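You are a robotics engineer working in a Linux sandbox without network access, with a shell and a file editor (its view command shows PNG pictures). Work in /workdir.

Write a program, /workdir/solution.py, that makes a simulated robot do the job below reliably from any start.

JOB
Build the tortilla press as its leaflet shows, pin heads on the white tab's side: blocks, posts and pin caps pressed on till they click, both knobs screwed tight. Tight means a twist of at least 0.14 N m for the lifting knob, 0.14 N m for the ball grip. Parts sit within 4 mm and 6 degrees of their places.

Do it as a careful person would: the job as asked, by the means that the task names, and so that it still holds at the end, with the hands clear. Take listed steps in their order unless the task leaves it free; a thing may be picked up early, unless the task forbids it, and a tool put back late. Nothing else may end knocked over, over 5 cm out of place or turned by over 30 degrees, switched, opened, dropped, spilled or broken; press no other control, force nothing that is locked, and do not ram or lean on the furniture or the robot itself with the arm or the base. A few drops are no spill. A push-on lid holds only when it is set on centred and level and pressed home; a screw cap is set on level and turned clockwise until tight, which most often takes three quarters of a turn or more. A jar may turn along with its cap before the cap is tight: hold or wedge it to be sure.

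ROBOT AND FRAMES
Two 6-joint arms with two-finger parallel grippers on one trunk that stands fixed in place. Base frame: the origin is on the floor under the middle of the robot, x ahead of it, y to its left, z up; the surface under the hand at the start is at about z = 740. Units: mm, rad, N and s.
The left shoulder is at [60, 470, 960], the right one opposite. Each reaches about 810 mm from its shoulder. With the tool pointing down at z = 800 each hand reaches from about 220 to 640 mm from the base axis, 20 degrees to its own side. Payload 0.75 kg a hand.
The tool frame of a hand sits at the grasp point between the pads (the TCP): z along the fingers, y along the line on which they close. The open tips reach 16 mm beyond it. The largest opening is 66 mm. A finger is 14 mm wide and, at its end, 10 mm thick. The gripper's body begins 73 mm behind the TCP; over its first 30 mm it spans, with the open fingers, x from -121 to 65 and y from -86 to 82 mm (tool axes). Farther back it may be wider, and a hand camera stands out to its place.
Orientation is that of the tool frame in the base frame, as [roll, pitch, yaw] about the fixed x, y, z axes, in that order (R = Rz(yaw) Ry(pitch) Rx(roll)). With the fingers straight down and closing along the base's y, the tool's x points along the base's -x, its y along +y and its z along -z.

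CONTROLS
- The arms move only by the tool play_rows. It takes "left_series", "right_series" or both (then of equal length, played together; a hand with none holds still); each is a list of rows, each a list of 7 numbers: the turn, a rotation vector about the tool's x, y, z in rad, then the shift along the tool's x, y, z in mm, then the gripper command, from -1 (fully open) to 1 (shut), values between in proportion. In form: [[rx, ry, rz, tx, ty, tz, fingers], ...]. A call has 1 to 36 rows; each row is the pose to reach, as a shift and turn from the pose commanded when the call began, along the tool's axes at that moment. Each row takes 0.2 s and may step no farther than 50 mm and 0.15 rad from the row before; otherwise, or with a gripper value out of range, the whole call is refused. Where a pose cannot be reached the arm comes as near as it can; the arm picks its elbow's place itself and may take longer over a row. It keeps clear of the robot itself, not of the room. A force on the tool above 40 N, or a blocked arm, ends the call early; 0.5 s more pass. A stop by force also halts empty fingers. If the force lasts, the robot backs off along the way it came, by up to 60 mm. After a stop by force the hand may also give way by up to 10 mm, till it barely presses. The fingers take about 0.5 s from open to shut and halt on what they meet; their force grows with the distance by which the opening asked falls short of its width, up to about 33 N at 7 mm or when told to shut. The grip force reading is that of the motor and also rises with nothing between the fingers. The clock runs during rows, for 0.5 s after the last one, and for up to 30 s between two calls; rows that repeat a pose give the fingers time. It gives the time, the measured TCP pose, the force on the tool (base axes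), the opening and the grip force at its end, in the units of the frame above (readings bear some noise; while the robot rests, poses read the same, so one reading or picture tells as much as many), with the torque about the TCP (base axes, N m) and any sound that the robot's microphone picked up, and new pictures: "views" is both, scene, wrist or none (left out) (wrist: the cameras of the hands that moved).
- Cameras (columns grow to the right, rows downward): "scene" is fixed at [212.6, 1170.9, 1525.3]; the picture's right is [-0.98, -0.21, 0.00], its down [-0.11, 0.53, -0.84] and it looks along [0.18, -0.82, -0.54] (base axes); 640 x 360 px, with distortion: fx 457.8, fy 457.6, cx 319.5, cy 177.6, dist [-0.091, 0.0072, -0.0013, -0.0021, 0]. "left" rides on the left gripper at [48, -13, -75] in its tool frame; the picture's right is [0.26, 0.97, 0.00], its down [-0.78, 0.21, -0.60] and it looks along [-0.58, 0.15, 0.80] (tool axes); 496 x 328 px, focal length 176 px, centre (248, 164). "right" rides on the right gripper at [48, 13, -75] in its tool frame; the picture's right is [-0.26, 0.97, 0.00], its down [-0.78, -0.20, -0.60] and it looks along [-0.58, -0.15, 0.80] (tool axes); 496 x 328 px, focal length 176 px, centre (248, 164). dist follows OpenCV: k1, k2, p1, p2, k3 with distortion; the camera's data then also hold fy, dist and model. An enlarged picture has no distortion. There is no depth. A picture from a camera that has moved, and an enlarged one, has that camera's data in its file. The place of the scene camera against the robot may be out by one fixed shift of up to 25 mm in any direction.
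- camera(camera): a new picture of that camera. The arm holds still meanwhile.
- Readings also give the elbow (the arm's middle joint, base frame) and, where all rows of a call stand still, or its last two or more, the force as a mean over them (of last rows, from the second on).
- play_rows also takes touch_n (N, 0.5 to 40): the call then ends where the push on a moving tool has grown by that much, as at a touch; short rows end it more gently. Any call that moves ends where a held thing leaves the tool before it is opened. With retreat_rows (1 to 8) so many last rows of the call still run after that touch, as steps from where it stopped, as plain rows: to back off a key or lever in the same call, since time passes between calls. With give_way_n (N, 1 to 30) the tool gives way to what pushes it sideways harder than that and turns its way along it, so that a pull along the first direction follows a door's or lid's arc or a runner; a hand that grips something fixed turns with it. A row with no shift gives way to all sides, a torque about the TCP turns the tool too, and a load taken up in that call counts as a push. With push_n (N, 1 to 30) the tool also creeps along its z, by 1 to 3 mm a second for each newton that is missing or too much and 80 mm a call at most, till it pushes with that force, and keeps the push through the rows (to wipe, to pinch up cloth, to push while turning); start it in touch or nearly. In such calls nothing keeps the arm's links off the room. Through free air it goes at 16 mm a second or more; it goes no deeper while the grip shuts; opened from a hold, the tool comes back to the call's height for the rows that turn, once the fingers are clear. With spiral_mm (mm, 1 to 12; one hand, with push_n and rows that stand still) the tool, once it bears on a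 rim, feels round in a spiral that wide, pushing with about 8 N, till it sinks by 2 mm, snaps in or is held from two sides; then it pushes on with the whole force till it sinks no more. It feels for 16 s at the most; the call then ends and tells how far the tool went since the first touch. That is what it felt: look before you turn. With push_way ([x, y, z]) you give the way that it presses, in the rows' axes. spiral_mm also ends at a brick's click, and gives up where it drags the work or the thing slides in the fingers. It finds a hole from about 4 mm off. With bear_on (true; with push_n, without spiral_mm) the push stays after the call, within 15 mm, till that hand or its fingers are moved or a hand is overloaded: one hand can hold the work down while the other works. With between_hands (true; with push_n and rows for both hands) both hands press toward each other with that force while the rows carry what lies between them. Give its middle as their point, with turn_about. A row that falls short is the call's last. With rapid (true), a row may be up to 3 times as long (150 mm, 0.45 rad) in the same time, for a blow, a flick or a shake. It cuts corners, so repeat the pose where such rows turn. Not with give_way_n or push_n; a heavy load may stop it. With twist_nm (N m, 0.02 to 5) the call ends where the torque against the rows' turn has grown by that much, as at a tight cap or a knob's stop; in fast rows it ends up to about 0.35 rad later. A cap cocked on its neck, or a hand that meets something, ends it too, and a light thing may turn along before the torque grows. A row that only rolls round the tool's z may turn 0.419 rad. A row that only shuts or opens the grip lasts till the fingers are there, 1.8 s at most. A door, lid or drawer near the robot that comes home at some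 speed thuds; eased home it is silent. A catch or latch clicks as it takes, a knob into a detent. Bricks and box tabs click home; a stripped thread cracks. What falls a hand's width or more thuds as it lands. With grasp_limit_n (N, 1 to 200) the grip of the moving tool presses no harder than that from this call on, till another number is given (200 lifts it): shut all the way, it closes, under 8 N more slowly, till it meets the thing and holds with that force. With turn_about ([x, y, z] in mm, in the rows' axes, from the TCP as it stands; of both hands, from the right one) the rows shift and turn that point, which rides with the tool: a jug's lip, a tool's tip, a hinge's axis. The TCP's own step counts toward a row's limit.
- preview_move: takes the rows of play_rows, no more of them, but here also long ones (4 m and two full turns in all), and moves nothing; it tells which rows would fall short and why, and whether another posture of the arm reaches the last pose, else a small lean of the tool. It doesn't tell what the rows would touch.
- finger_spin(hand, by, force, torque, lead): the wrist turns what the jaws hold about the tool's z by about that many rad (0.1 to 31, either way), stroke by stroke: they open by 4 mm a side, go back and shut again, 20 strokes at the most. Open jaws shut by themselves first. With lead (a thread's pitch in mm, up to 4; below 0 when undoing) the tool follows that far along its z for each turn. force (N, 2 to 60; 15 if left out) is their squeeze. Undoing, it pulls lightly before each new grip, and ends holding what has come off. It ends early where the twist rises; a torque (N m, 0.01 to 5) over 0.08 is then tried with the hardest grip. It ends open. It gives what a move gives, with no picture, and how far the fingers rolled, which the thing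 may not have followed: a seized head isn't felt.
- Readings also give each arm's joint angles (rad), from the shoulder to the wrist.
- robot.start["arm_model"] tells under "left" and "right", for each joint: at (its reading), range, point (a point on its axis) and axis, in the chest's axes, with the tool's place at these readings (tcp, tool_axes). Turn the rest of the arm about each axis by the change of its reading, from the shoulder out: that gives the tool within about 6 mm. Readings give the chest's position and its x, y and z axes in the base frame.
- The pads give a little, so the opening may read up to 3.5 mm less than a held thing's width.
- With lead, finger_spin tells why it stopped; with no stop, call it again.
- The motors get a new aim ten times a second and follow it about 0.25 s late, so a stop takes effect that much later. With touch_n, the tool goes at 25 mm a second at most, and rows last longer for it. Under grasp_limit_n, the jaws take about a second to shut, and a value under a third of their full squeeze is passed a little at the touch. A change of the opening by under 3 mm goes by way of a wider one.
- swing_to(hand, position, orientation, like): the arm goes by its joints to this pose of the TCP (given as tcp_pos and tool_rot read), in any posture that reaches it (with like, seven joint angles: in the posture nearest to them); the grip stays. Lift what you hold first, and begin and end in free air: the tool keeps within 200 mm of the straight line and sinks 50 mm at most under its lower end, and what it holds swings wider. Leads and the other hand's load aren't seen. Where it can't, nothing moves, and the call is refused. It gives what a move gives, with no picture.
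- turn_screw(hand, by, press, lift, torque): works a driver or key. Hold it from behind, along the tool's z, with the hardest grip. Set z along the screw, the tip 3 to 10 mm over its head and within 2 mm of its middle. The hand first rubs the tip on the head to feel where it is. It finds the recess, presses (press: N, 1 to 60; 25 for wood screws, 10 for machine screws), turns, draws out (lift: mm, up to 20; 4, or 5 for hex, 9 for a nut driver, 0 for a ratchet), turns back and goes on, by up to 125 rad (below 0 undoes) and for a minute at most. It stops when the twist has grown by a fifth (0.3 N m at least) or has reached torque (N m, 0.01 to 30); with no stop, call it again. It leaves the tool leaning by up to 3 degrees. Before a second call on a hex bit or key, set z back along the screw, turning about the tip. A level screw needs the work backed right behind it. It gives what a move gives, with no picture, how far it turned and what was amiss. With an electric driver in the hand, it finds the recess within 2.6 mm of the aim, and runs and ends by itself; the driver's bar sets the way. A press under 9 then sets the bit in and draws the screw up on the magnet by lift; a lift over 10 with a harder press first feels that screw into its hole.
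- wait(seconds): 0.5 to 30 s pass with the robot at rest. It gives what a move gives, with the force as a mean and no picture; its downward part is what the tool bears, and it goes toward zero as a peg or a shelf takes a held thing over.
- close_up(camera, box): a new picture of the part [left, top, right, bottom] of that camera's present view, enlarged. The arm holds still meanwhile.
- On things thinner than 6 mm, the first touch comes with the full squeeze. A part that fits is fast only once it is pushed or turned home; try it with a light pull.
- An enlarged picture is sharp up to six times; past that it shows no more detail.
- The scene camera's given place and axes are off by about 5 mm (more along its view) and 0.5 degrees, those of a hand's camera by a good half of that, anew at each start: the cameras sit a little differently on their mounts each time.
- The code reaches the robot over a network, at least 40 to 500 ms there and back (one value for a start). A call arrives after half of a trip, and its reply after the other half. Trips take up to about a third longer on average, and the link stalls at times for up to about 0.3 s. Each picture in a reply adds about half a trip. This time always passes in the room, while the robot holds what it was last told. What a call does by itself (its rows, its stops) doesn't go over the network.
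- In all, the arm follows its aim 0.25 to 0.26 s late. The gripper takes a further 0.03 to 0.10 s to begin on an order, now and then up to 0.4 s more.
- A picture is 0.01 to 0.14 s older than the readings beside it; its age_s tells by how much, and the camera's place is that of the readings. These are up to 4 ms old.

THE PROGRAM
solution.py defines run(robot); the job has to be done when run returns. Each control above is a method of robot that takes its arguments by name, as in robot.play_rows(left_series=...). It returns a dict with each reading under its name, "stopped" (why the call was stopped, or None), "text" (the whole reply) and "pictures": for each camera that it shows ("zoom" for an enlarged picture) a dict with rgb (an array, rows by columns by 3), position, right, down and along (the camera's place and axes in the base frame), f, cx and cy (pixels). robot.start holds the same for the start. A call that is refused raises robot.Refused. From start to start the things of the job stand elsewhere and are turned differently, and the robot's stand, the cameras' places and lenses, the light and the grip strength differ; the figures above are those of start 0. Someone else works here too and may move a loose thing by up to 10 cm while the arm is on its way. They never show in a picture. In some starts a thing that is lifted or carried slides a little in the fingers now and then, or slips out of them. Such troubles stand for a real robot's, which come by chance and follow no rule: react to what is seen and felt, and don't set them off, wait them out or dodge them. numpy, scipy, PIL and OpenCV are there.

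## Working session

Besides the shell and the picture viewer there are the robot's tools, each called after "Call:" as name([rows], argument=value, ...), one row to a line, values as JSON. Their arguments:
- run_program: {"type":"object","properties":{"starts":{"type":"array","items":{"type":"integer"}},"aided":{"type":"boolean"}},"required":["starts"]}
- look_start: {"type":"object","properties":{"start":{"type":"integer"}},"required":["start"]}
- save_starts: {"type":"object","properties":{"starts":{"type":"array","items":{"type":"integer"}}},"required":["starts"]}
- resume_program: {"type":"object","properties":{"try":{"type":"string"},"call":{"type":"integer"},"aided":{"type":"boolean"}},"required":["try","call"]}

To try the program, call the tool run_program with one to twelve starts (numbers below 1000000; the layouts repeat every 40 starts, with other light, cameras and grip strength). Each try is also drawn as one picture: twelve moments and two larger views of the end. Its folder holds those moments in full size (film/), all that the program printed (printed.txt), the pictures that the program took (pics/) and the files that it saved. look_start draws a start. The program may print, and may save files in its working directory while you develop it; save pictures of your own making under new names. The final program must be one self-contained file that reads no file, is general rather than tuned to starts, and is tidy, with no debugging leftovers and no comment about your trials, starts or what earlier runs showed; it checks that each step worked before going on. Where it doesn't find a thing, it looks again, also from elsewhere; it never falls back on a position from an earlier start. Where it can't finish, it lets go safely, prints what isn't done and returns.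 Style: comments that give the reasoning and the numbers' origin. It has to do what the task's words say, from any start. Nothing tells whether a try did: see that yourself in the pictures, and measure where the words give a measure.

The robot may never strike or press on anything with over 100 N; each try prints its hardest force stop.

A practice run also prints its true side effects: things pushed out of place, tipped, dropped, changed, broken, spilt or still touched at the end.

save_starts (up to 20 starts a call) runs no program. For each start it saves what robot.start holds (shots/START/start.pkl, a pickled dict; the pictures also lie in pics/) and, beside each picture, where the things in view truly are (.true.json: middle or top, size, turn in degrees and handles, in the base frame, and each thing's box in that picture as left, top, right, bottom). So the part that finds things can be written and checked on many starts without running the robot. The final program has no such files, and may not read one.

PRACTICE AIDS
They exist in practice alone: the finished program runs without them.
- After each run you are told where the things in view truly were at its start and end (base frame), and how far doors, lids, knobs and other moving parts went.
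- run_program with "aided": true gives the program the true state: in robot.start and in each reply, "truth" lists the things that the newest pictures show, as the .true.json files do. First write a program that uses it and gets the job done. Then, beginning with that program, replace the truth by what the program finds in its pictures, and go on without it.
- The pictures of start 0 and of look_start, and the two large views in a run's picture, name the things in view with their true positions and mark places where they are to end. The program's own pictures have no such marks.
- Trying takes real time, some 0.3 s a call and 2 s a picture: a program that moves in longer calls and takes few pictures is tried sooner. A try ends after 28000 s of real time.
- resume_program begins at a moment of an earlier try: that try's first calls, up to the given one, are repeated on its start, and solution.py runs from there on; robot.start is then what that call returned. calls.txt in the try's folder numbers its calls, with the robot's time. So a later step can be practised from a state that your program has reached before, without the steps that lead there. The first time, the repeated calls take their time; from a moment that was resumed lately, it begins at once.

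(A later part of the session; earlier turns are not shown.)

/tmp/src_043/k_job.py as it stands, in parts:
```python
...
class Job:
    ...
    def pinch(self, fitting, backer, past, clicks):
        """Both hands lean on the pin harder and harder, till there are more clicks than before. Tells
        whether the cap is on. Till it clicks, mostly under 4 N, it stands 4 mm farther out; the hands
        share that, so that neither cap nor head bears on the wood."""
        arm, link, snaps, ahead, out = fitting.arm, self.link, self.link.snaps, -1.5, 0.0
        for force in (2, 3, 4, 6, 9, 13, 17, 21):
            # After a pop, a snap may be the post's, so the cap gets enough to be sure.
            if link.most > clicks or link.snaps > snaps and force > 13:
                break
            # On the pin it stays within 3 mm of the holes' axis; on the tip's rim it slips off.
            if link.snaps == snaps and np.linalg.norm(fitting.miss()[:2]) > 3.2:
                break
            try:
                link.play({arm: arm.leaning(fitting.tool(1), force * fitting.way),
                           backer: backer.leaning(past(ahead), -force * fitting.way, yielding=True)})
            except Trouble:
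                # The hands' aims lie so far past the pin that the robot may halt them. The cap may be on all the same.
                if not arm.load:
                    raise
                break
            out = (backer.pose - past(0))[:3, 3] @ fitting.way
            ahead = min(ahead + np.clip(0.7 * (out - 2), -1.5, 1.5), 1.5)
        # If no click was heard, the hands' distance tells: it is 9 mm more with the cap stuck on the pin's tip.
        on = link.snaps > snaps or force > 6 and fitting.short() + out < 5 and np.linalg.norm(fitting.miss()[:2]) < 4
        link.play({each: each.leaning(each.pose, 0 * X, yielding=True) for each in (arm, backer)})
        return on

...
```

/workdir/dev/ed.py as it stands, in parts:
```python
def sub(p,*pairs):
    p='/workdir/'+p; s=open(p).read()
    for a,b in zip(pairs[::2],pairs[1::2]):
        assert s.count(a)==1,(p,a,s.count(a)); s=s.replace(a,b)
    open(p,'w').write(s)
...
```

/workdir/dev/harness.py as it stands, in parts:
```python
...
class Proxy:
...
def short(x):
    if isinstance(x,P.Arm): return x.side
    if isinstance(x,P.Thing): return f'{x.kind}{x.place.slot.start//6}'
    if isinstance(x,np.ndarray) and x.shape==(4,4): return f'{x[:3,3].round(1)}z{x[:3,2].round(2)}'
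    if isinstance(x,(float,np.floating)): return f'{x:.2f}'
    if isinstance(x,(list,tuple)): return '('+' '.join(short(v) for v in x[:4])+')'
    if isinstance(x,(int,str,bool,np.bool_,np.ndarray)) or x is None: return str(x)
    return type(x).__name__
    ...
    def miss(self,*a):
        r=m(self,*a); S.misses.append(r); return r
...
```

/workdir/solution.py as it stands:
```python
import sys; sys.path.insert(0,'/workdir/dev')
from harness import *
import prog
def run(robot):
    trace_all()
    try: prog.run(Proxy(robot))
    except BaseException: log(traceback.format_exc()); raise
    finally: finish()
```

```bash
cd /workdir; sed -n 425,503p src/k_job.py; python3 dev/pinches.py 2>&1 | tail -30
```

```text
        part.place.reset(seat @ shift(z=1), spread_of([0.3, 0.3, 2.5], 0.1))
        hands.rise(arm)
        hands.see_work(arm, host, touched=True)
        hands.spot(arm, part)
        if part.place.value[2, 3] > seat[2, 3] + 3:
            raise Trouble(f"the {kind} is stiff but not down")
        self.fast.add(part)
        self.review()

    def crowning(self, kind, hinged):
        """The task of setting a knob on its stud, if that is still to do."""
        return [Placing(self.planner, part, HINGED[hinged].seat @ shift(*STUDS[kind]), 40 * Z) for part in self.loose(kind)]

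    # Step 9
    def slide_press(self, tasks):
        """Slides the press to where the hands can do the first of these tasks, and tells whether it did.
        That shakes its parts, so the step begins anew. After two slides it is tried as the press stands."""
        plan = self.planner.slide(self.base, tasks) if self.slides < 2 else None
        self.slides = self.slides + 1 if plan else 0
        if plan is None:
            return False
        legs, hemmed_in = plan
        way = np.concatenate([way for _, way in legs])
        rims = np.vstack([apply(pose, PRESS_RIM[:, :3]) for pose in way])
        fingers_on_way = [(hand(0), pose @ prod.grip.pose) for prods, leg in legs for pose in leg for prod in prods]
        with self.base.supposed_at(way[-1]):
            puts = {task.part: task.puts(way[-1]) for task in tasks}
        swept = np.vstack([rims] + [apply(tool, ring(15, 6)) for _, tool in fingers_on_way])
        for part in [part for kind in GRIPS for part in self.loose(kind)]:
            room = min(self.world.distances([part])(rims).min(), gap_between(part.shape, part.pose, fingers_on_way, 15))
            if part in hemmed_in or room < 15 and not part.holder:
                asides = self.planner.asides(part, puts.get(part, []), swept)
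                self.hands.move_aside(part, self.base, asides, [(pose[:3, 3], 185) for pose in way[::4]], swept)
        for prods, leg in legs:
            for prod in prods:
                prod.pose = self.base.pose
            self.hands.slide(self.base, prods, leg)
            self.review()
        if np.linalg.norm(difference(self.base.pose, way[-1]) * [1, 1, 0, 0, 0, 150]) < 15:
            self.slides = 2
        return True

    def cap(self):
        hands, base, cap = self.hands, self.base, self.loose("cap")[0]
        # Askew, they would leave the fingers no room beside the long pin's end.
        self.straighten("plate", 3.5)
        self.straighten("lever", 4.5)
        # The pin that lies best between the arms comes first.
        pins = sorted((self.fitted(kind) for kind in PIN_LENGTH if kind not in self.caps), key=lambda pin: abs(pin.middle[1]))
        tasks = [Capping(self.planner, pin, part) for pin, part in zip(pins, self.loose("cap"))]
        if self.slide_press(tasks + self.crowning("ball", "lever")):
            return
        pin, kind = pins[0], pins[0].kind
        clicks = self.link.most = self.link.clicks
        arm, seat = hands.fetch(cap, base, tasks[0].puts(base.pose))
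        # The pin lies 0.8 mm under the holes' middle. The cap goes 9 mm onto it, but the pin can give way
        # by 2.5 mm: the other hand stays that far from its head, or it would pop the post off.
        fitting, on = Fitting(arm, base, moved(seat, -0.8 * Z), 9 - 2.5), False
        hands.line_up(fitting)
        prod = self.planner.prod(pin, base.pose @ PIN_SEATS[kind], [self.world.other(arm)], [(hand(21), fitting.tool(0))])
        backer, past = prod.arm, hands.reach(prod, base, Y, alone=False)
        try:
            backer.glide(past(-2.5), 20)
            hands.enter(fitting, 5, (1.6, 1.6))
            on = self.pinch(fitting, backer, past, clicks)
        finally:
            # Drawn off again, a cap that may be on would take the pin and the post along.
            if arm.load and (on or self.link.most > clicks):
                self.caps[kind] = cap
                cap.holder, arm.held, arm.load = base, None, None
                cap.place.reset(fitting.seat, spread_of(0.7, 0.5))
                arm.set_fingers(arm.gap + 6)
            backer.glide(past(-14))
            hands.rise(backer)
        if kind not in self.caps:
            raise Trouble(f"the cap doesn't click onto the {kind}")
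        hands.rise(arm)

    def pinch(self, fitting, backer, past, clicks):
   ok 036_start20 ['snap, pop@0'] 2.5 |    ok 036_start20 ['snap@1'] 1.3 |    ok 036_start21 ['snap@0'] 1.4 |    ok 036_start21 ['snap@0'] -0.5 |    ok 036_start22 ['snap@0'] 0.4 |    ok 036_start22 ['snap@0'] -0.6 |    ok 036_start23 ['snap@1', 'pop@3'] 1.3 |    ok 036_start23 ['snap@0'] -0.2 |    ok 036_start24 ['snap@0'] 2.0 | 
 036_start24 [] [] one') 3.5/2.6+6.6 3.1/2.6+6.2 4.7/2.3+6.3 4.9/2.2+5.6 5.9/1.7+5.2 6.7/1.0+5.0
   ok 036_start24 ['snap@0'] 1.5 |    ok 036_start25 ['snap@1'] -4.2 |    ok 036_start25 ['snap@2'] -5.2 |    ok 036_start27 ['snap, pop, pop@1'] -0.2 |    ok 036_start27 ['snap@1'] 0.3 |    ok 036_start28 ['snap@1'] 1.9 |    ok 036_start28 ['snap@1'] 0.1 |    ok 036_start29 ['snap@0'] 1.7 |    ok 036_start29 ['snap@4'] -0.7 |    ok 038_start41 ['snap, pop@0'] 1.8 |    ok 038_start41 ['snap@1'] 1.5 |    ok 038_start44 ['snap@1'] 0.1 |    ok 038_start44 ['snap@2'] -2.8 |    ok 038_start46 ['snap, pop@1', 'pop@2'] 0.7 |    ok 038_start46 ['snap@0'] 0.3 |    ok 038_start48 ['snap@0'] 1.7 | 
 038_start48 [] ['pop, pop@4'] one') 4.0/2.9+4.0 4.1/3.2+3.0 4.5/3.5+1.9 4.9/4.3+1.6 6.4/4.0+1.2 7.5/4.6+0.5 8.9/4.6+0.5
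   ok 038_start48 ['snap@2'] -3.3 |    ok 038_start49 ['snap@0'] 2.3 |    ok 038_start49 ['snap@1'] -0.0 |    ok 038_start50 ['pop, snap@0', 'pop@1'] 1.1 |    ok 038_start50 ['snap@1'] 0.9 |    ok 038_start55 ['snap@1'] -3.5 |    ok 038_start55 ['snap@1'] -0.2 |    ok 038_start65 ['snap@1'] -2.9 |    ok 038_start66 ['snap, pop@0', 'pop@2'] 2.1 |    ok 038_start66 ['snap@1'] 0.4 |    ok 039_start105 ['snap@0'] -0.5 |    ok 039_start105 ['snap@2'] -2.5 |    ok 039_start138 ['snap@1'] 0.7 |    ok 039_start138 ['snap@1'] 0.9 |    ok 039_start40 ['snap@0'] 2.0 |    ok 039_start40 ['snap@0'] 1.0 |    ok 039_start42 ['snap@0', 'pop@1'] 2.0 |    ok 039_start42 ['snap@1'] 0.7 |    ok 039_start43 ['snap@0'] 2.0 |    ok 039_start43 ['snap@1'] -0.9 |    ok 039_start45 ['snap@1', 'pop@2'] 1.2 |    ok 039_start45 ['snap@0'] 2.8 |    ok 039_start51 ['snap@1'] -0.5 |    ok 039_start51 ['snap@0'] -2.6 |    ok 039_start53 ['snap, pop@1'] 1.3 |    ok 039_start53 ['snap@0'] 0.1 |    ok 039_start59 ['snap, pop@1'] 1.7 |    ok 039_start59 ['snap@0'] 0.9 |    ok 039_start87 ['snap, pop@1'] 2.3 |    ok 039_start87 ['snap@0'] 2.1 |    ok 039_start92 ['snap@0'] -0.0 | 
 039_start92 [] ['pop@4'] True 3.3/0.9+7.4 4.0/0.4+7.5 4.2/0.8+7.0 5.2/0.7+5.8 5.3/0.5+5.3 5.9/0.0+5.2 6.1/-0.2+5.2 6.7/-0.5+5.3 8.6/-0.6+7.4
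   ok 040_start283 ['snap@1'] -2.5 |    ok 040_start283 ['snap@1'] -1.2 |    ok 040_start289 ['snap@1'] 1.4 |    ok 040_start289 ['snap@1'] -1.9 | 
 040_start296 [] ['pop@1'] False 1.4/-0.6+1.7 3.3/-0.9+1.8 2.6/-1.1+2.5
   ok 040_start296 ['snap@0'] 1.9 |    ok 040_start296 ['snap@0'] 0.2 |    ok 041_start57 ['pop, pop@1', 'snap@5'] -1.0 |    ok 041_start57 ['snap, pop@5'] -6.6 |    ok 041_start60 ['snap@0'] 2.2 |    ok 041_start60 ['snap@1'] 1.2 |    ok 041_start62 ['snap@1'] 0.1 |    ok 041_start62 ['snap@0'] 0.3 |    ok 041_start63 ['snap@0', 'pop@1'] 2.9 |    ok 041_start63 ['snap@0'] 0.9 |    ok 041_start64 ['snap@1'] 0.3 |    ok 041_start64 ['snap@0'] 0.7 |    ok 041_start67 ['snap, pop@0'] -0.5 |    ok 041_start67 ['snap@0'] 1.3 |    ok 041_start68 ['snap@0'] 1.9 |    ok 041_start68 ['snap@0'] 1.2 |    ok 041_start69 ['snap@0'] 1.5 |    ok 041_start69 ['snap@0'] -0.5 |    ok 041_start84 ['snap@1'] -2.9 |    ok 041_start84 ['snap@0'] -3.8 |    ok 041_start88 ['snap@1'] 0.7 |    ok 041_start88 ['snap, pop@0'] -2.6 |    ok 041_start96 ['snap@0', 'pop@1'] 1.9 |    ok 041_start96 ['snap@1'] -0.6 |    ok 042_start101 ['snap@1'] -0.7 |    ok 042_start101 ['snap@2'] 1.0 |    ok 042_start102 ['snap@1'] -0.4 |    ok 042_start102 ['snap@1'] -1.5 |    ok 042_start106 ['snap, pop@0'] 1.6 |    ok 042_start106 ['snap@0'] 0.4 |    ok 042_start107 ['snap@1'] 1.3 |    ok 042_start107 ['snap@1'] 0.6 |    ok 042_start109 ['snap@0'] 1.5 |    ok 042_start109 ['snap@0'] 1.1 |    ok 042_start124 ['snap@0'] -2.2 | 
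 042_start124 [] [] one') 1.6/4.9+1.0 0.3/5.9+0.3 0.4/5.0+0.7 2.0/5.3+0.2 1.7/5.2+-0.8
   ok 042_start124 ['pop@0', 'snap@2'] -2.8 |    ok 042_start127 ['pop, snap@0'] 1.8 | 
 042_start128 [] [] False 2.5/4.1+6.6
   ok 042_start128 ['snap@1'] 0.8 |    ok 042_start128 ['snap@0'] -1.3 |    ok 042_start145 ['snap@2'] -3.6 |    ok 042_start145 ['snap@1', 'pop, pop@2'] -0.2 |    ok 042_start80 ['pop, snap@2', 'pop@4', 'snap@5', 'pop@6', 'pop@7'] -0.7 |    ok 042_start80 ['snap@0'] 2.0 |    ok 042_start93 ['snap@0'] -0.0 |    ok 042_start93 ['snap@1'] -1.6 |    ok 042_start95 ['snap@2'] -3.1 |    ok 042_start95 ['snap@0'] 0.7 |    ok 043_start131 ['snap, pop@0'] 1.5 |    ok 043_start131 ['snap@0'] 0.8 | 
 043_start135 [] [] True 1.7/1.9+3.4 2.3/1.5+3.6 2.6/1.4+3.7 2.9/1.1+4.2 3.7/0.7+4.0 5.2/0.6+5.5
   ok 043_start135 ['snap@0'] -0.3 |    ok 043_start137 ['pop, pop, snap@0'] 2.3 |    ok 043_start137 ['snap@1'] 0.7 |    ok 043_start139 ['pop, snap@2', 'pop@3'] -1.9 |    ok 043_start139 ['snap@1'] -2.1 |    ok 043_start141 ['snap@1'] -0.5 |    ok 043_start141 ['snap@2'] -1.0 |    ok 043_start147 ['snap, pop@0'] -0.7 |    ok 043_start147 ['snap@0'] 0.7 |    ok 043_start149 ['snap@0', 'pop, pop@1'] 1.4 |    ok 043_start149 ['snap@0'] -0.0 |    ok 043_start164 ['snap@1'] -2.9 |    ok 043_start164 ['snap@1'] 1.0 |    ok 043_start167 ['snap@0'] 0.1 |    ok 043_start167 ['snap@0'] 1.8 |    ok 043_start168 ['snap@0'] -0.2 |    ok 043_start168 ['snap@1'] -3.5 |    ok 043_start185 ['snap@1'] -4.4 |    ok 043_start185 ['snap, pop@1', 'pop@2'] 1.0 |    ok 043_start204 ['snap@1'] -0.8 |    ok 043_start204 ['snap@0'] 2.5 | 
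```

```bash
cd /workdir; python3 - <<'E'
import sys
sys.path.insert(0,'dev')
from ed import *
sub('src/k_job.py',
"""        # If no click was heard, the hands' distance tells: it is 9 mm more with the cap stuck on the pin's tip.
        on = link.snaps > snaps or force > 6 and fitting.short() + out < 5 and np.linalg.norm(fitting.miss()[:2]) < 4
""",
"""        # If no click was heard, the hands' distance tells: it is at least 4 mm more with the cap short of its catch.
        on = link.snaps > snaps or force > 6 and fitting.short() + out < 3 and np.linalg.norm(fitting.miss()[:2]) < 3
""")
E
grep -n "short() + out" src/k_job.py; python3 dev/build.py final; wc solution.py; (time python3 dev/mock.py 21) 2>&1 | tail -8; grep -n "print(" solution.py; grep -n -i "trace\|debug\|TODO\|truth\|start [0-9]\|trial\|run 0" solution.py | head -20
```

```text
526:        on = link.snaps > snaps or force > 6 and fitting.short() + out < 3 and np.linalg.norm(fitting.miss()[:2]) < 3
  3260  22251 175632 solution.py
corner [ 227. -197.] base [386. 165.]
The tortilla press is built.
21 504 1081 cpu 45

real	0m59.022s
user	0m58.267s
sys	0m5.123s
2758:                print(f"{name}: {trouble}")
2773:                print(f"clearing the {arm.side} hand: {trouble}")
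3259:        print("Something cracked on the way.")
3260:    print("Not done: " + "; ".join(name for name, *_ in job.to_do()) if job.to_do() else "The tortilla press is built.")
45:    sin, cos = np.linalg.norm(w), (np.trace(R[:3, :3]) - 1) / 2
1325:        return arm.shoot(points, 4 + 2.5 * np.sqrt(np.trace(spread[:3, :3]) / 2))
```

```bash
cd /workdir; head -60 solution.py; python3 -m pyflakes solution.py 2>&1 | head; grep -n "open(\|imwrite\|pickle\|np.save\|np.load" solution.py
```

```text
"""Builds the tortilla press with two soft arms and the cameras on their hands.

The steps, in the leaflet's order:
  1. find the base and all parts          6. screw the lifting knob tight
  2. press on two blocks and two posts    7. lay the lever between the posts
  3. lay the disc in                      8. push the short pin in from the tab's side
  4. lay the plate on                     9. press a cap onto each pin
  5. push the long pin in, tab's side    10. screw the ball grip tight

The fits have about 1 mm of play, but the hands truly lie several mm and degrees from where they are
read. So each part is a model whose edges are fitted to close pictures, and one filter keeps the poses
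of the parts together with the errors of the arms and cameras. A part is always lined up by pictures
that show both it and its seat. Each step is checked by a click, a twist or a picture; one that fails
frees the hands, looks for whatever has moved, and is tried again.
"""
import collections
import contextlib
import copy
import functools
import itertools
import re

import cv2
import numpy as np
from scipy.spatial import ConvexHull, cKDTree

# ----------------------------------------------------------------------------------------------
# Poses: 4 x 4 matrices, in mm and rad
# ----------------------------------------------------------------------------------------------
X, Y, Z = np.eye(3)
DEG = np.pi / 180


def unit(v):
    v = np.asarray(v, float)
    return v / np.maximum(np.linalg.norm(v, axis=-1, keepdims=True), 1e-12)


def rot(vector):
    return cv2.Rodrigues(np.asarray(vector, float))[0]


def rotvec(R):
    w = np.array([R[2, 1] - R[1, 2], R[0, 2] - R[2, 0], R[1, 0] - R[0, 1]]) / 2
    sin, cos = np.linalg.norm(w), (np.trace(R[:3, :3]) - 1) / 2
    if cos < -0.99:
        return cv2.Rodrigues(np.ascontiguousarray(R[:3, :3]))[0].ravel()
    return w * (np.arctan2(sin, cos) / sin if sin > 1e-9 else 1.0)


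def frame(R=None, p=(0, 0, 0)):
    T = np.eye(4)
    if R is not None:
        T[:3, :3] = R
    T[:3, 3] = p
    return T


def shift(x=0.0, y=0.0, z=0.0):
    return frame(None, (x, y, z))
python3.13: No module named pyflakes
```

Call:
run_program(starts=[30,31,32,33,34,35,36,37,38,39])

```text
start 30: the program ran to its end; ended at 1589 s after 999 calls; force stops 0; side effects: none; picture: runs/044_start30/film.png
truly, at the start (base frame, mm): press base middle [358.0, 120.0, 756.0], turned -85.0 degrees; pressing disc middle [582.0, 376.0, 751.0], turned -4.0 degrees; top plate middle [395.0, 366.0, 759.0], turned -95.0 degrees; press lever middle [549.0, 119.0, 756.0], turned -86.0 degrees; long pin middle [522.0, -96.0, 758.0], turned 87.0 degrees; short pin middle [509.0, -129.0, 758.0], turned 87.0 degrees; hinge block middle [419.0, -57.0, 753.0], turned 95.0 degrees; hinge block middle [354.0, -94.0, 753.0], turned -81.0 degrees; lever post middle [678.0, -176.0, 773.0], turned 107.0 degrees; lever post middle [613.0, 69.0, 773.0], turned -103.0 degrees; pin cap middle [514.0, -163.0, 757.0], turned 87.0 degrees; pin cap middle [512.0, -197.0, 757.0], turned 87.0 degrees; lifting knob middle [310.0, -57.0, 750.0], turned 84.0 degrees; ball grip middle [628.0, 9.0, 759.0], turned -98.0 degrees; pin rest middle [515.0, -146.0, 748.0], turned -93.0 degrees; mill paddle middle [485.0, 580.0, 786.0], turned 120.0 degrees
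truly, at the end (base frame, mm): press base middle [396.0, 97.0, 756.0], turned -54.0 degrees; pressing disc middle [382.0, 87.0, 770.0], turned -54.0 degrees; top plate middle [386.0, 110.0, 783.0], turned -54.0 degrees; press lever middle [388.0, 107.0, 818.0], turned -54.0 degrees; long pin middle [341.0, 171.0, 772.0], turned 127.0 degrees; short pin middle [448.0, 22.0, 811.0], turned 126.0 degrees; hinge block middle [317.0, 154.0, 775.0], turned 126.0 degrees; hinge block middle [366.0, 189.0, 775.0], turned 126.0 degrees; lever post middle [434.0, 12.0, 795.0], turned 126.0 degrees; lever post middle [465.0, 34.0, 795.0], turned -54.0 degrees; pin cap middle [477.0, 44.0, 811.0], turned 126.0 degrees; pin cap middle [379.0, 199.0, 772.0], turned 127.0 degrees; lifting knob middle [377.0, 34.0, 792.0], turned 20.0 degrees; ball grip middle [331.0, 186.0, 842.0], turned -122.0 degrees; sieve disc middle [350.0, 585.0, 751.0], turned 90.0 degrees; mill paddle middle [485.0, 580.0, 786.0], turned 120.0 degrees
press block 1 on: the block is not where it was
The tortilla press is built.

start 31: the program ran to its end; ended at 1786 s after 998 calls; force stops 0; side effects: none; picture: runs/044_start31/film.png
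truly, at the start (base frame, mm): press base middle [408.0, 127.0, 756.0], turned -83.0 degrees; pressing disc middle [571.0, 408.0, 751.0], turned -13.0 degrees; top plate middle [369.0, 363.0, 759.0], turned -84.0 degrees; press lever middle [540.0, 147.0, 756.0], turned -98.0 degrees; long pin middle [529.0, -54.0, 758.0], turned 88.0 degrees; short pin middle [517.0, -88.0, 758.0], turned 88.0 degrees; hinge block middle [447.0, -206.0, 753.0], turned 162.0 degrees; hinge block middle [302.0, -204.0, 753.0], turned 28.0 degrees; lever post middle [629.0, 94.0, 773.0], turned -73.0 degrees; lever post middle [344.0, -138.0, 773.0], turned 129.0 degrees; pin cap middle [523.0, -121.0, 757.0], turned 88.0 degrees; pin cap middle [522.0, -155.0, 757.0], turned 88.0 degrees; lifting knob middle [433.0, -41.0, 750.0], turned -112.0 degrees; ball grip middle [614.0, -186.0, 759.0], turned -3.0 degrees; pin rest middle [524.0, -104.0, 748.0], turned -92.0 degrees; tortilla press leaflet middle [775.0, 122.0, 873.0], turned -88.0 degrees
truly, at the end (base frame, mm): press base middle [408.0, 123.0, 756.0], turned -25.0 degrees; pressing disc middle [402.0, 107.0, 770.0], turned -25.0 degrees; top plate middle [395.0, 129.0, 783.0], turned -25.0 degrees; press lever middle [400.0, 127.0, 818.0], turned -24.0 degrees; long pin middle [325.0, 160.0, 772.0], turned 155.0 degrees; short pin middle [492.0, 84.0, 811.0], turned 155.0 degrees; hinge block middle [312.0, 134.0, 775.0], turned -24.0 degrees; hinge block middle [337.0, 189.0, 775.0], turned 157.0 degrees; lever post middle [500.0, 102.0, 795.0], turned -25.0 degrees; lever post middle [484.0, 68.0, 795.0], turned -25.0 degrees; pin cap middle [508.0, 117.0, 811.0], turned 155.0 degrees; pin cap middle [345.0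, 203.0, 772.0], turned 155.0 degrees; lifting knob middle [424.0, 58.0, 792.0], turned -121.0 degrees; ball grip middle [311.0, 166.0, 841.0], turned 35.0 degrees; sieve disc middle [350.0, 585.0, 751.0], turned 90.0 degrees; mill paddle middle [485.0, 580.0, 786.0], turned 120.0 degrees
press block 1 on: the block is not where it was
The tortilla press is built.

start 32: the program ran to its end; ended at 1752 s after 941 calls; force stops 0; side effects: none; picture: runs/044_start32/film.png
truly, at the start (base frame, mm): press base middle [368.0, 255.0, 756.0], turned -82.0 degrees; pressing disc middle [543.0, 467.0, 751.0], turned -93.0 degrees; top plate middle [357.0, 519.0, 759.0], turned -90.0 degrees; press lever middle [545.0, 249.0, 756.0], turned -108.0 degrees; long pin middle [533.0, 90.0, 758.0], turned 93.0 degrees; short pin middle [524.0, 55.0, 758.0], turned 93.0 degrees; hinge block middle [369.0, -53.0, 753.0], turned -25.0 degrees; hinge block middle [437.0, 77.0, 753.0], turned 107.0 degrees; lever post middle [613.0, 171.0, 773.0], turned 89.0 degrees; lever post middle [395.0, 14.0, 773.0], turned 58.0 degrees; pin cap middle [533.0, 22.0, 757.0], turned 93.0 degrees; pin cap middle [535.0, -12.0, 757.0], turned 93.0 degrees; lifting knob middle [426.0, -49.0, 750.0], turned 96.0 degrees; ball grip middle [308.0, 48.0, 759.0], turned 67.0 degrees; pin rest middle [532.0, 39.0, 748.0], turned -87.0 degrees
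truly, at the end (base frame, mm): press base middle [342.0, 48.0, 756.0], turned -93.0 degrees; pressing disc middle [327.0, 50.0, 770.0], turned -92.0 degrees; top plate middle [344.0, 65.0, 783.0], turned -93.0 degrees; press lever middle [343.0, 60.0, 818.0], turned -93.0 degrees; long pin middle [346.0, 140.0, 772.0], turned 87.0 degrees; short pin middle [335.0, -42.0, 811.0], turned 87.0 degrees; hinge block middle [317.0, 142.0, 775.0], turned -93.0 degrees; hinge block middle [377.0, 139.0, 775.0], turned -93.0 degrees; lever post middle [318.0, -42.0, 795.0], turned 87.0 degrees; lever post middle [356.0, -45.0, 795.0], turned 87.0 degrees; pin cap middle [371.0, -45.0, 811.0], turned 87.0 degrees; pin cap middle [394.0, 138.0, 772.0], turned 87.0 degrees; lifting knob middle [289.0, 11.0, 792.0], turned -117.0 degrees; ball grip middle [348.0, 158.0, 842.0], turned -79.0 degrees; sieve disc middle [350.0, 735.0, 751.0], turned 90.0 degrees; mill paddle middle [485.0, 730.0, 786.0], turned 120.0 degrees
press cap 2 on: the rest is not where it was
The tortilla press is built.

start 33: the program ran to its end; ended at 1054 s after 645 calls; force stops 0; side effects: none; picture: runs/044_start33/film.png
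truly, at the start (base frame, mm): press base middle [391.0, 18.0, 756.0], turned 0.0 degrees; pressing disc middle [526.0, 304.0, 751.0], turned 175.0 degrees; top plate middle [357.0, 329.0, 759.0], turned -95.0 degrees; press lever middle [576.0, 69.0, 756.0], turned -89.0 degrees; long pin middle [535.0, -93.0, 758.0], turned 90.0 degrees; short pin middle [524.0, -127.0, 758.0], turned 90.0 degrees; hinge block middle [604.0, -262.0, 753.0], turned -118.0 degrees; hinge block middle [442.0, -102.0, 753.0], turned 71.0 degrees; lever post middle [409.0, 144.0, 773.0], turned 14.0 degrees; lever post middle [677.0, -207.0, 773.0], turned -16.0 degrees; pin cap middle [531.0, -160.0, 757.0], turned 90.0 degrees; pin cap middle [532.0, -194.0, 757.0], turned 90.0 degrees; lifting knob middle [295.0, -163.0, 750.0], turned 138.0 degrees; ball grip middle [483.0, -248.0, 759.0], turned -166.0 degrees; pin rest middle [531.0, -143.0, 748.0], turned -90.0 degrees
truly, at the end (base frame, mm): press base middle [409.0, 141.0, 756.0], turned 32.0 degrees; pressing disc middle [419.0, 125.0, 770.0], turned 31.0 degrees; top plate middle [396.0, 135.0, 783.0], turned 33.0 degrees; press lever middle [576.0, 69.0, 756.0], turned -89.0 degrees; short pin middle [524.0, -127.0, 758.0], turned 90.0 degrees; hinge block middle [347.0, 67.0, 775.0], turned -148.0 degrees; hinge block middle [315.0, 118.0, 775.0], turned -149.0 degrees; lever post middle [478.0, 205.0, 795.0], turned -148.0 degrees; lever post middle [498.0, 173.0, 795.0], turned 32.0 degrees; lifting knob middle [338.0, -14.0, 750.0], turned -147.0 degrees; ball grip middle [483.0, -248.0, 759.0], turned -166.0 degrees; sieve disc middle [350.0, 535.0, 751.0], turned 90.0 degrees; mill paddle middle [485.0,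 530.0, 786.0], turned 120.0 degrees; thumb nut middle [505.0, 620.0, 749.0], turned 90.0 degrees; mill crank middle [585.0, 559.0, 760.0], turned -90.0 degrees; cast iron pot middle [385.0, 715.0, 778.0], turned -90.0 degrees
press block 2 on: the block is not where it was
press post 1 on: the post is not where it was
lay the disc in: the disc has slid in the fingers
screw the lifting knob tight: the knob is not where it was
screw the lifting knob tight: the knob is not where it was
screw the lifting knob tight: the knob is not where it was
screw the lifting knob tight: the knob is not where it was
screw the lifting knob tight: the knob is not where it was
screw the lifting knob tight: the knob is not where it was
screw the lifting knob tight: the knob is not where it was
screw the lifting knob tight: the knob is not where it was
screw the lifting knob tight: the knob is not where it was
screw the lifting knob tight: the knob is not where it was
screw the lifting knob tight: the knob is not where it was
screw the lifting knob tight: the knob is not where it was
Not done: screw the lifting knob tight; lay the lever between the posts; push the short pin in; press cap 1 on; press cap 2 on; screw the ball grip tight; make sure of the blocks and posts; set plate and lever straight

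start 34: the program ran to its end; ended at 1568 s after 1059 calls; force stops 0; side effects: none; picture: runs/044_start34/film.png
truly, at the start (base frame, mm): press base middle [395.0, 115.0, 756.0], turned -90.0 degrees; pressing disc middle [536.0, 360.0, 751.0], turned -72.0 degrees; top plate middle [343.0, 332.0, 759.0], turned -90.0 degrees; press lever middle [561.0, 145.0, 756.0], turned 111.0 degrees; long pin middle [529.0, -60.0, 758.0], turned 90.0 degrees; short pin middle [518.0, -94.0, 758.0], turned 90.0 degrees; hinge block middle [360.0, -124.0, 753.0], turned -167.0 degrees; hinge block middle [360.0, -70.0, 753.0], turned -41.0 degrees; lever post middle [513.0, -215.0, 773.0], turned 109.0 degrees; lever post middle [287.0, 117.0, 773.0], turned 80.0 degrees; pin cap middle [525.0, -127.0, 757.0], turned 90.0 degrees; pin cap middle [525.0, -161.0, 757.0], turned 90.0 degrees; lifting knob middle [292.0, -188.0, 750.0], turned -132.0 degrees; ball grip middle [531.0, -4.0, 759.0], turned 37.0 degrees; pin rest middle [525.0, -110.0, 748.0], turned -90.0 degrees
truly, at the end (base frame, mm): press base middle [414.0, 115.0, 756.0], turned -40.0 degrees; pressing disc middle [404.0, 103.0, 770.0], turned -41.0 degrees; top plate middle [402.0, 125.0, 783.0], turned -39.0 degrees; press lever middle [406.0, 123.0, 818.0], turned -40.0 degrees; long pin middle [342.0, 173.0, 772.0], turned 141.0 degrees; short pin middle [483.0, 55.0, 811.0], turned 139.0 degrees; hinge block middle [324.0, 151.0, 775.0], turned 140.0 degrees; hinge block middle [362.0, 197.0, 775.0], turned -40.0 degrees; lever post middle [472.0, 41.0, 795.0], turned 140.0 degrees; lever post middle [496.0, 70.0, 795.0], turned -40.0 degrees; pin cap middle [507.0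, 83.0, 811.0], turned 139.0 degrees; pin cap middle [372.0, 210.0, 772.0], turned 141.0 degrees; lifting knob middle [413.0, 50.0, 792.0], turned 107.0 degrees; ball grip middle [331.0, 185.0, 842.0], turned -13.0 degrees; sieve disc middle [350.0, 585.0, 751.0], turned 90.0 degrees; mill paddle middle [485.0, 580.0, 786.0], turned 120.0 degrees
The tortilla press is built.

start 35: the program ran to its end; ended at 1817 s after 1081 calls; force stops 0; side effects: none; picture: runs/044_start35/film.png
truly, at the start (base frame, mm): press base middle [405.0, 123.0, 756.0], turned -90.0 degrees; pressing disc middle [573.0, 370.0, 751.0], turned -105.0 degrees; top plate middle [357.0, 404.0, 759.0], turned 177.0 degrees; press lever middle [581.0, 154.0, 756.0], turned 56.0 degrees; long pin middle [500.0, -54.0, 758.0], turned 110.0 degrees; short pin middle [502.0, -89.0, 758.0], turned 110.0 degrees; hinge block middle [403.0, -113.0, 753.0], turned -76.0 degrees; hinge block middle [351.0, -45.0, 753.0], turned 93.0 degrees; lever post middle [289.0, 29.0, 773.0], turned 102.0 degrees; lever post middle [341.0, -104.0, 773.0], turned -124.0 degrees; pin cap middle [520.0, -118.0, 757.0], turned 110.0 degrees; pin cap middle [532.0, -150.0, 757.0], turned 110.0 degrees; lifting knob middle [628.0, -235.0, 750.0], turned 117.0 degrees; ball grip middle [400.0, -35.0, 759.0], turned 99.0 degrees; pin rest middle [514.0, -102.0, 748.0], turned -70.0 degrees
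truly, at the end (base frame, mm): press base middle [405.0, 142.0, 756.0], turned -30.0 degrees; pressing disc middle [398.0, 129.0, 770.0], turned -31.0 degrees; top plate middle [392.0, 150.0, 783.0], turned -31.0 degrees; press lever middle [398.0, 147.0, 818.0], turned -31.0 degrees; long pin middle [326.0, 187.0, 772.0], turned 150.0 degrees; hinge block middle [311.0, 163.0, 775.0], turned 150.0 degrees; hinge block middle [341.0, 214.0, 775.0], turned -31.0 degrees; lever post middle [494.0, 112.0, 795.0], turned -30.0 degrees; lever post middle [475.0, 79.0, 795.0], turned 149.0 degrees; pin cap middle [503.0, 125.0, 811.0], turned 149.0 degrees; pin cap middle [349.0, 229.0, 772.0], turned 150.0 degrees; lifting knob middle [414.0, 77.0, 792.0], turned 100.0 degrees; ball grip middle [315.0, 198.0, 842.0], turned 176.0 degrees; sieve disc middle [350.0, 585.0, 751.0], turned 90.0 degrees; mill paddle middle [485.0, 580.0, 786.0], turned 120.0 degrees; thumb nut middle [505.0, 670.0, 749.0], turned 90.0 degrees
lay the lever between the posts: the lever has slid in the fingers
lay the lever between the posts: the lever slipped out of the fingers
The tortilla press is built.

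start 36: the program ran to its end; ended at 1594 s after 1092 calls; force stops 0; side effects: none; picture: runs/044_start36/film.png
truly, at the start (base frame, mm): press base middle [372.0, 266.0, 756.0], turned -91.0 degrees; pressing disc middle [544.0, 481.0, 751.0], turned -1.0 degrees; top plate middle [372.0, 496.0, 759.0], turned -100.0 degrees; press lever middle [494.0, -69.0, 756.0], turned -179.0 degrees; long pin middle [579.0, 155.0, 758.0], turned 96.0 degrees; short pin middle [571.0, 120.0, 758.0], turned 96.0 degrees; hinge block middle [322.0, 108.0, 753.0], turned -61.0 degrees; hinge block middle [425.0, 16.0, 753.0], turned -14.0 degrees; lever post middle [531.0, 276.0, 773.0], turned -116.0 degrees; lever post middle [416.0, 97.0, 773.0], turned -28.0 degrees; pin cap middle [581.0, 87.0, 757.0], turned 96.0 degrees; pin cap middle [585.0, 54.0, 757.0], turned 96.0 degrees; lifting knob middle [342.0, -2.0, 750.0], turned 109.0 degrees; ball grip middle [292.0, -5.0, 759.0], turned -88.0 degrees; tortilla press leaflet middle [777.0, 358.0, 873.0], turned -92.0 degrees; pin rest middle [580.0, 104.0, 748.0], turned -84.0 degrees
truly, at the end (base frame, mm): press base middle [380.0, 64.0, 756.0], turned -72.0 degrees; pressing disc middle [366.0, 61.0, 770.0], turned -72.0 degrees; top plate middle [374.0, 80.0, 783.0], turned -72.0 degrees; press lever middle [376.0, 76.0, 818.0], turned -72.0 degrees; long pin middle [350.0, 152.0, 772.0], turned 109.0 degrees; short pin middle [408.0, -22.0, 811.0], turned 108.0 degrees; hinge block middle [380.0, 161.0, 775.0], turned -71.0 degrees; hinge block middle [323.0, 142.0, 775.0], turned 108.0 degrees; lever post middle [428.0, -17.0, 795.0], turned -71.0 degrees; lever post middle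 [391.0, -29.0, 795.0], turned -72.0 degrees; pin cap middle [442.0, -11.0, 811.0], turned 108.0 degrees; pin cap middle [395.0, 167.0, 772.0], turned 109.0 degrees; lifting knob middle [342.0, 11.0, 792.0], turned 86.0 degrees; ball grip middle [345.0, 168.0, 842.0], turned 162.0 degrees; sieve disc middle [350.0, 735.0, 751.0], turned 90.0 degrees; mill paddle middle [485.0, 730.0, 786.0], turned 120.0 degrees
lay the lever between the posts: the lever has slid in the fingers
lay the lever between the posts: the lever has slid in the fingers
The tortilla press is built.

start 37: the program ran to its end; ended at 1706 s after 1059 calls; force stops 0; side effects: none; picture: runs/044_start37/film.png
truly, at the start (base frame, mm): press base middle [379.0, 105.0, 756.0], turned -96.0 degrees; pressing disc middle [575.0, 413.0, 751.0], turned 100.0 degrees; top plate middle [366.0, 398.0, 759.0], turned -79.0 degrees; press lever middle [565.0, 92.0, 756.0], turned -95.0 degrees; long pin middle [528.0, -58.0, 758.0], turned 90.0 degrees; short pin middle [518.0, -92.0, 758.0], turned 90.0 degrees; hinge block middle [520.0, -216.0, 753.0], turned -34.0 degrees; hinge block middle [335.0, -186.0, 753.0], turned -13.0 degrees; lever post middle [330.0, -127.0, 773.0], turned -81.0 degrees; lever post middle [360.0, -66.0, 773.0], turned 171.0 degrees; pin cap middle [525.0, -125.0, 757.0], turned 90.0 degrees; pin cap middle [525.0, -159.0, 757.0], turned 90.0 degrees; lifting knob middle [610.0, -90.0, 750.0], turned -79.0 degrees; ball grip middle [510.0, -1.0, 759.0], turned 92.0 degrees; pin rest middle [525.0, -108.0, 748.0], turned -90.0 degrees
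truly, at the end (base frame, mm): press base middle [425.0, 161.0, 756.0], turned -35.0 degrees; pressing disc middle [417.0, 149.0, 770.0], turned -36.0 degrees; top plate middle [413.0, 170.0, 783.0], turned -36.0 degrees; press lever middle [417.0, 167.0, 818.0], turned -36.0 degrees; long pin middle [349.0, 213.0, 772.0], turned 145.0 degrees; short pin middle [499.0, 107.0, 811.0], turned 144.0 degrees; hinge block middle [333.0, 190.0, 775.0], turned -35.0 degrees; hinge block middle [367.0, 239.0, 775.0], turned -35.0 degrees; lever post middle [489.0, 92.0, 795.0], turned 145.0 degrees; lever post middle [511.0, 123.0, 795.0], turned 145.0 degrees; pin cap middle [520.0, 136.0, 811.0], turned 144.0 degrees; pin cap middle [376.0, 252.0, 772.0], turned 145.0 degrees; lifting knob middle [428.0, 95.0, 792.0], turned -31.0 degrees; ball grip middle [337.0, 224.0, 842.0], turned -40.0 degrees; sieve disc middle [350.0, 585.0, 751.0], turned 90.0 degrees; mill paddle middle [485.0, 580.0, 786.0], turned 120.0 degrees
The tortilla press is built.

start 38: the program ran to its end; ended at 1810 s after 1089 calls; force stops 0; side effects: none; picture: runs/044_start38/film.png
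truly, at the start (base frame, mm): press base middle [416.0, 224.0, 756.0], turned 100.0 degrees; pressing disc middle [546.0, 486.0, 751.0], turned 6.0 degrees; top plate middle [347.0, 479.0, 759.0], turned -90.0 degrees; press lever middle [583.0, 248.0, 756.0], turned -85.0 degrees; long pin middle [529.0, 40.0, 758.0], turned 90.0 degrees; short pin middle [518.0, 6.0, 758.0], turned 90.0 degrees; hinge block middle [433.0, -46.0, 753.0], turned 106.0 degrees; hinge block middle [393.0, 55.0, 753.0], turned 61.0 degrees; lever post middle [556.0, -114.0, 773.0], turned 155.0 degrees; lever post middle [367.0, -98.0, 773.0], turned -128.0 degrees; pin cap middle [525.0, -27.0, 757.0], turned 90.0 degrees; pin cap middle [525.0, -61.0, 757.0], turned 90.0 degrees; lifting knob middle [336.0, 52.0, 750.0], turned -68.0 degrees; ball grip middle [639.0, -80.0, 759.0], turned -115.0 degrees; tortilla press leaflet middle [747.0, 239.0, 873.0], turned -94.0 degrees
truly, at the end (base frame, mm): press base middle [352.0, 5.0, 756.0], turned 95.0 degrees; pressing disc middle [371.0, 7.0, 770.0], turned 94.0 degrees; top plate middle [352.0, -9.0, 783.0], turned 95.0 degrees; press lever middle [352.0, -3.0, 818.0], turned 95.0 degrees; long pin middle [361.0, -85.0, 772.0], turned -85.0 degrees; short pin middle [346.0, 98.0, 811.0], turned -85.0 degrees; hinge block middle [389.0, -84.0, 775.0], turned 95.0 degrees; hinge block middle [330.0, -89.0, 775.0], turned -85.0 degrees; lever post middle [364.0, 99.0, 795.0], turned -85.0 degrees; lever post middle [326.0, 96.0, 795.0], turned 95.0 degrees; pin cap middle [314.0, -89.0, 772.0], turned -85.0 degrees; pin cap middle [310.0, 95.0, 811.0], turned -85.0 degrees; lifting knob middle [399.0, 51.0, 792.0], turned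 -31.0 degrees; ball grip middle [360.0, -101.0, 841.0], turned 123.0 degrees; sieve disc middle [350.0, 685.0, 751.0], turned 90.0 degrees; mill paddle middle [485.0, 680.0, 786.0], turned 120.0 degrees
screw the lifting knob tight: the knob is not where it was
The tortilla press is built.

start 39: the program ran to its end; ended at 1587 s after 981 calls; force stops 0; side effects: none; picture: runs/044_start39/film.png
truly, at the start (base frame, mm): press base middle [407.0, 116.0, 756.0], turned -92.0 degrees; pressing disc middle [571.0, 398.0, 751.0], turned 93.0 degrees; top plate middle [354.0, 397.0, 759.0], turned -94.0 degrees; press lever middle [578.0, 136.0, 756.0], turned -116.0 degrees; long pin middle [577.0, -27.0, 758.0], turned 106.0 degrees; short pin middle [576.0, -63.0, 758.0], turned 106.0 degrees; hinge block middle [394.0, -141.0, 753.0], turned 149.0 degrees; hinge block middle [299.0, -84.0, 753.0], turned -93.0 degrees; lever post middle [563.0, -201.0, 773.0], turned 139.0 degrees; lever post middle [352.0, -89.0, 773.0], turned 16.0 degrees; pin cap middle [592.0, -93.0, 757.0], turned 106.0 degrees; pin cap middle [601.0, -126.0, 757.0], turned 106.0 degrees; lifting knob middle [480.0, -105.0, 750.0], turned 153.0 degrees; ball grip middle [368.0, -197.0, 759.0], turned -83.0 degrees; pin rest middle [587.0, -77.0, 748.0], turned -74.0 degrees
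truly, at the end (base frame, mm): press base middle [426.0, 174.0, 756.0], turned -32.0 degrees; pressing disc middle [418.0, 160.0, 770.0], turned -32.0 degrees; top plate middle [413.0, 183.0, 783.0], turned -32.0 degrees; press lever middle [418.0, 179.0, 818.0], turned -32.0 degrees; long pin middle [347.0, 222.0, 772.0], turned 148.0 degrees; short pin middle [503.0, 123.0, 811.0], turned 148.0 degrees; hinge block middle [332.0, 198.0, 775.0], turned -32.0 degrees; hinge block middle [364.0, 249.0, 775.0], turned 148.0 degrees; lever post middle [494.0, 109.0, 795.0], turned -32.0 degrees; lever post middle [514.0, 141.0, 795.0], turned 148.0 degrees; pin cap middle [523.0, 154.0, 811.0], turned 148.0 degrees; pin cap middle [372.0, 262.0, 772.0], turned 148.0 degrees; lifting knob middle [433.0, 109.0, 792.0], turned 143.0 degrees; ball grip middle [336.0, 231.0, 842.0], turned -132.0 degrees; sieve disc middle [350.0, 585.0, 751.0], turned 90.0 degrees; mill paddle middle [485.0, 580.0, 786.0], turned 120.0 degrees
The tortilla press is built.
```

```bash
cd /workdir; cp solution.py /tmp/solution_044.py; cp -r src /tmp/src_044; cat dev/check.py; ls runs/044_start33 runs/044_start33/pics | head -40; cat runs/044_start33/printed.txt | head -30
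```

```text
"""Reads 'N: press base middle [...], turned ...; ...' lines; prints each part's offset from its place."""
import sys,re,numpy as np
# middles in the base's frame (x hinge->posts, tab to -y), z absolute
NOM={'pressing disc':[(0,-16,770)],'top plate':[(-15.7,0,783)],'press lever':[(-10.5,0,818)],'long pin':[(-92,-1,772)],'short pin':[(92,-1,811)],
 'hinge block':[(-92,30,775),(-92,-30,775)],'lever post':[(92,19,795),(92,-19,795)],'pin cap':[(-92,46.5,772),(92,35.5,811)],
 'lifting knob':[(40,-51.9,792)],'ball grip':[(-107.8,0,842)]}
for line in sys.stdin:
    it=[(n.strip(),np.array(eval(p)),float(t)) for n,p,t in re.findall(r'([a-z ]+) middle (\[[^\]]*\]), turned (-?[\d.]+)',line)]
    if not it: continue
    _,b,yaw=next(x for x in it if x[0]=='press base')
    # the yaw is rounded to a degree: take it from the fixed parts
    fx=[x for x in it if x[0] in('hinge block','lever post')]
    best=None
    for y in yaw+np.arange(-.5,.51,.05):
        c,s=np.cos(np.radians(y)),np.sin(np.radians(y)); R=np.array([[c,s],[-s,c]])
        e=sum(min(np.linalg.norm(R@(p-b)[:2]-n[:2]) for n in NOM[k])**2 for k,p,_ in fx)
        if best is None or e<best[0]: best=e,R
    R=best[1]; out=[];worst=0;wa=0;cnt=0
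    for k,p,t in it:
        if k not in NOM: continue
        q=np.r_[R@(p-b)[:2],p[2]]; d=min((q-n for n in NOM[k]),key=np.linalg.norm); a=(t-yaw+90)%180-90 if k not in('lifting knob','ball grip') else 0
        cnt+=1; worst=max(worst,np.linalg.norm(d)); wa=max(wa,abs(a))
        if np.linalg.norm(d)>1.8 or abs(a)>2: out.append(f'{k} {d.round(1)} {a:.0f}deg')
    print(line.split(':')[0][:12],f'parts {cnt}/13 worst {worst:.1f} mm {wa:.0f} deg |','; '.join(out))
runs/044_start33:
calls.txt
film
film.png
pics
printed.txt
solution.py

runs/044_start33/pics:
000_left.json
000_left.png
000_right.json
000_right.png
000_scene.json
000_scene.png
004_zoom.json
004_zoom.png
005_zoom.json
005_zoom.png
006_zoom.json
006_zoom.png
007_zoom.json
007_zoom.png
008_zoom.json
008_zoom.png
009_zoom.json
009_zoom.png
012_zoom.json
012_zoom.png
013_zoom.json
013_zoom.png
014_zoom.json
014_zoom.png
015_zoom.json
015_zoom.png
018_zoom.json
018_zoom.png
019_zoom.json
019_zoom.png
020_zoom.json
press block 2 on: the block is not where it was
press post 1 on: the post is not where it was
lay the disc in: the disc has slid in the fingers
screw the lifting knob tight: the knob is not where it was
screw the lifting knob tight: the knob is not where it was
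screw the lifting knob tight: the knob is not where it was
screw the lifting knob tight: the knob is not where it was
screw the lifting knob tight: the knob is not where it was
screw the lifting knob tight: the knob is not where it was
screw the lifting knob tight: the knob is not where it was
screw the lifting knob tight: the knob is not where it was
screw the lifting knob tight: the knob is not where it was
screw the lifting knob tight: the knob is not where it was
screw the lifting knob tight: the knob is not where it was
screw the lifting knob tight: the knob is not where it was
Not done: screw the lifting knob tight; lay the lever between the posts; push the short pin in; press cap 1 on; press cap 2 on; screw the ball grip tight; make sure of the blocks and posts; set plate and lever straight
```

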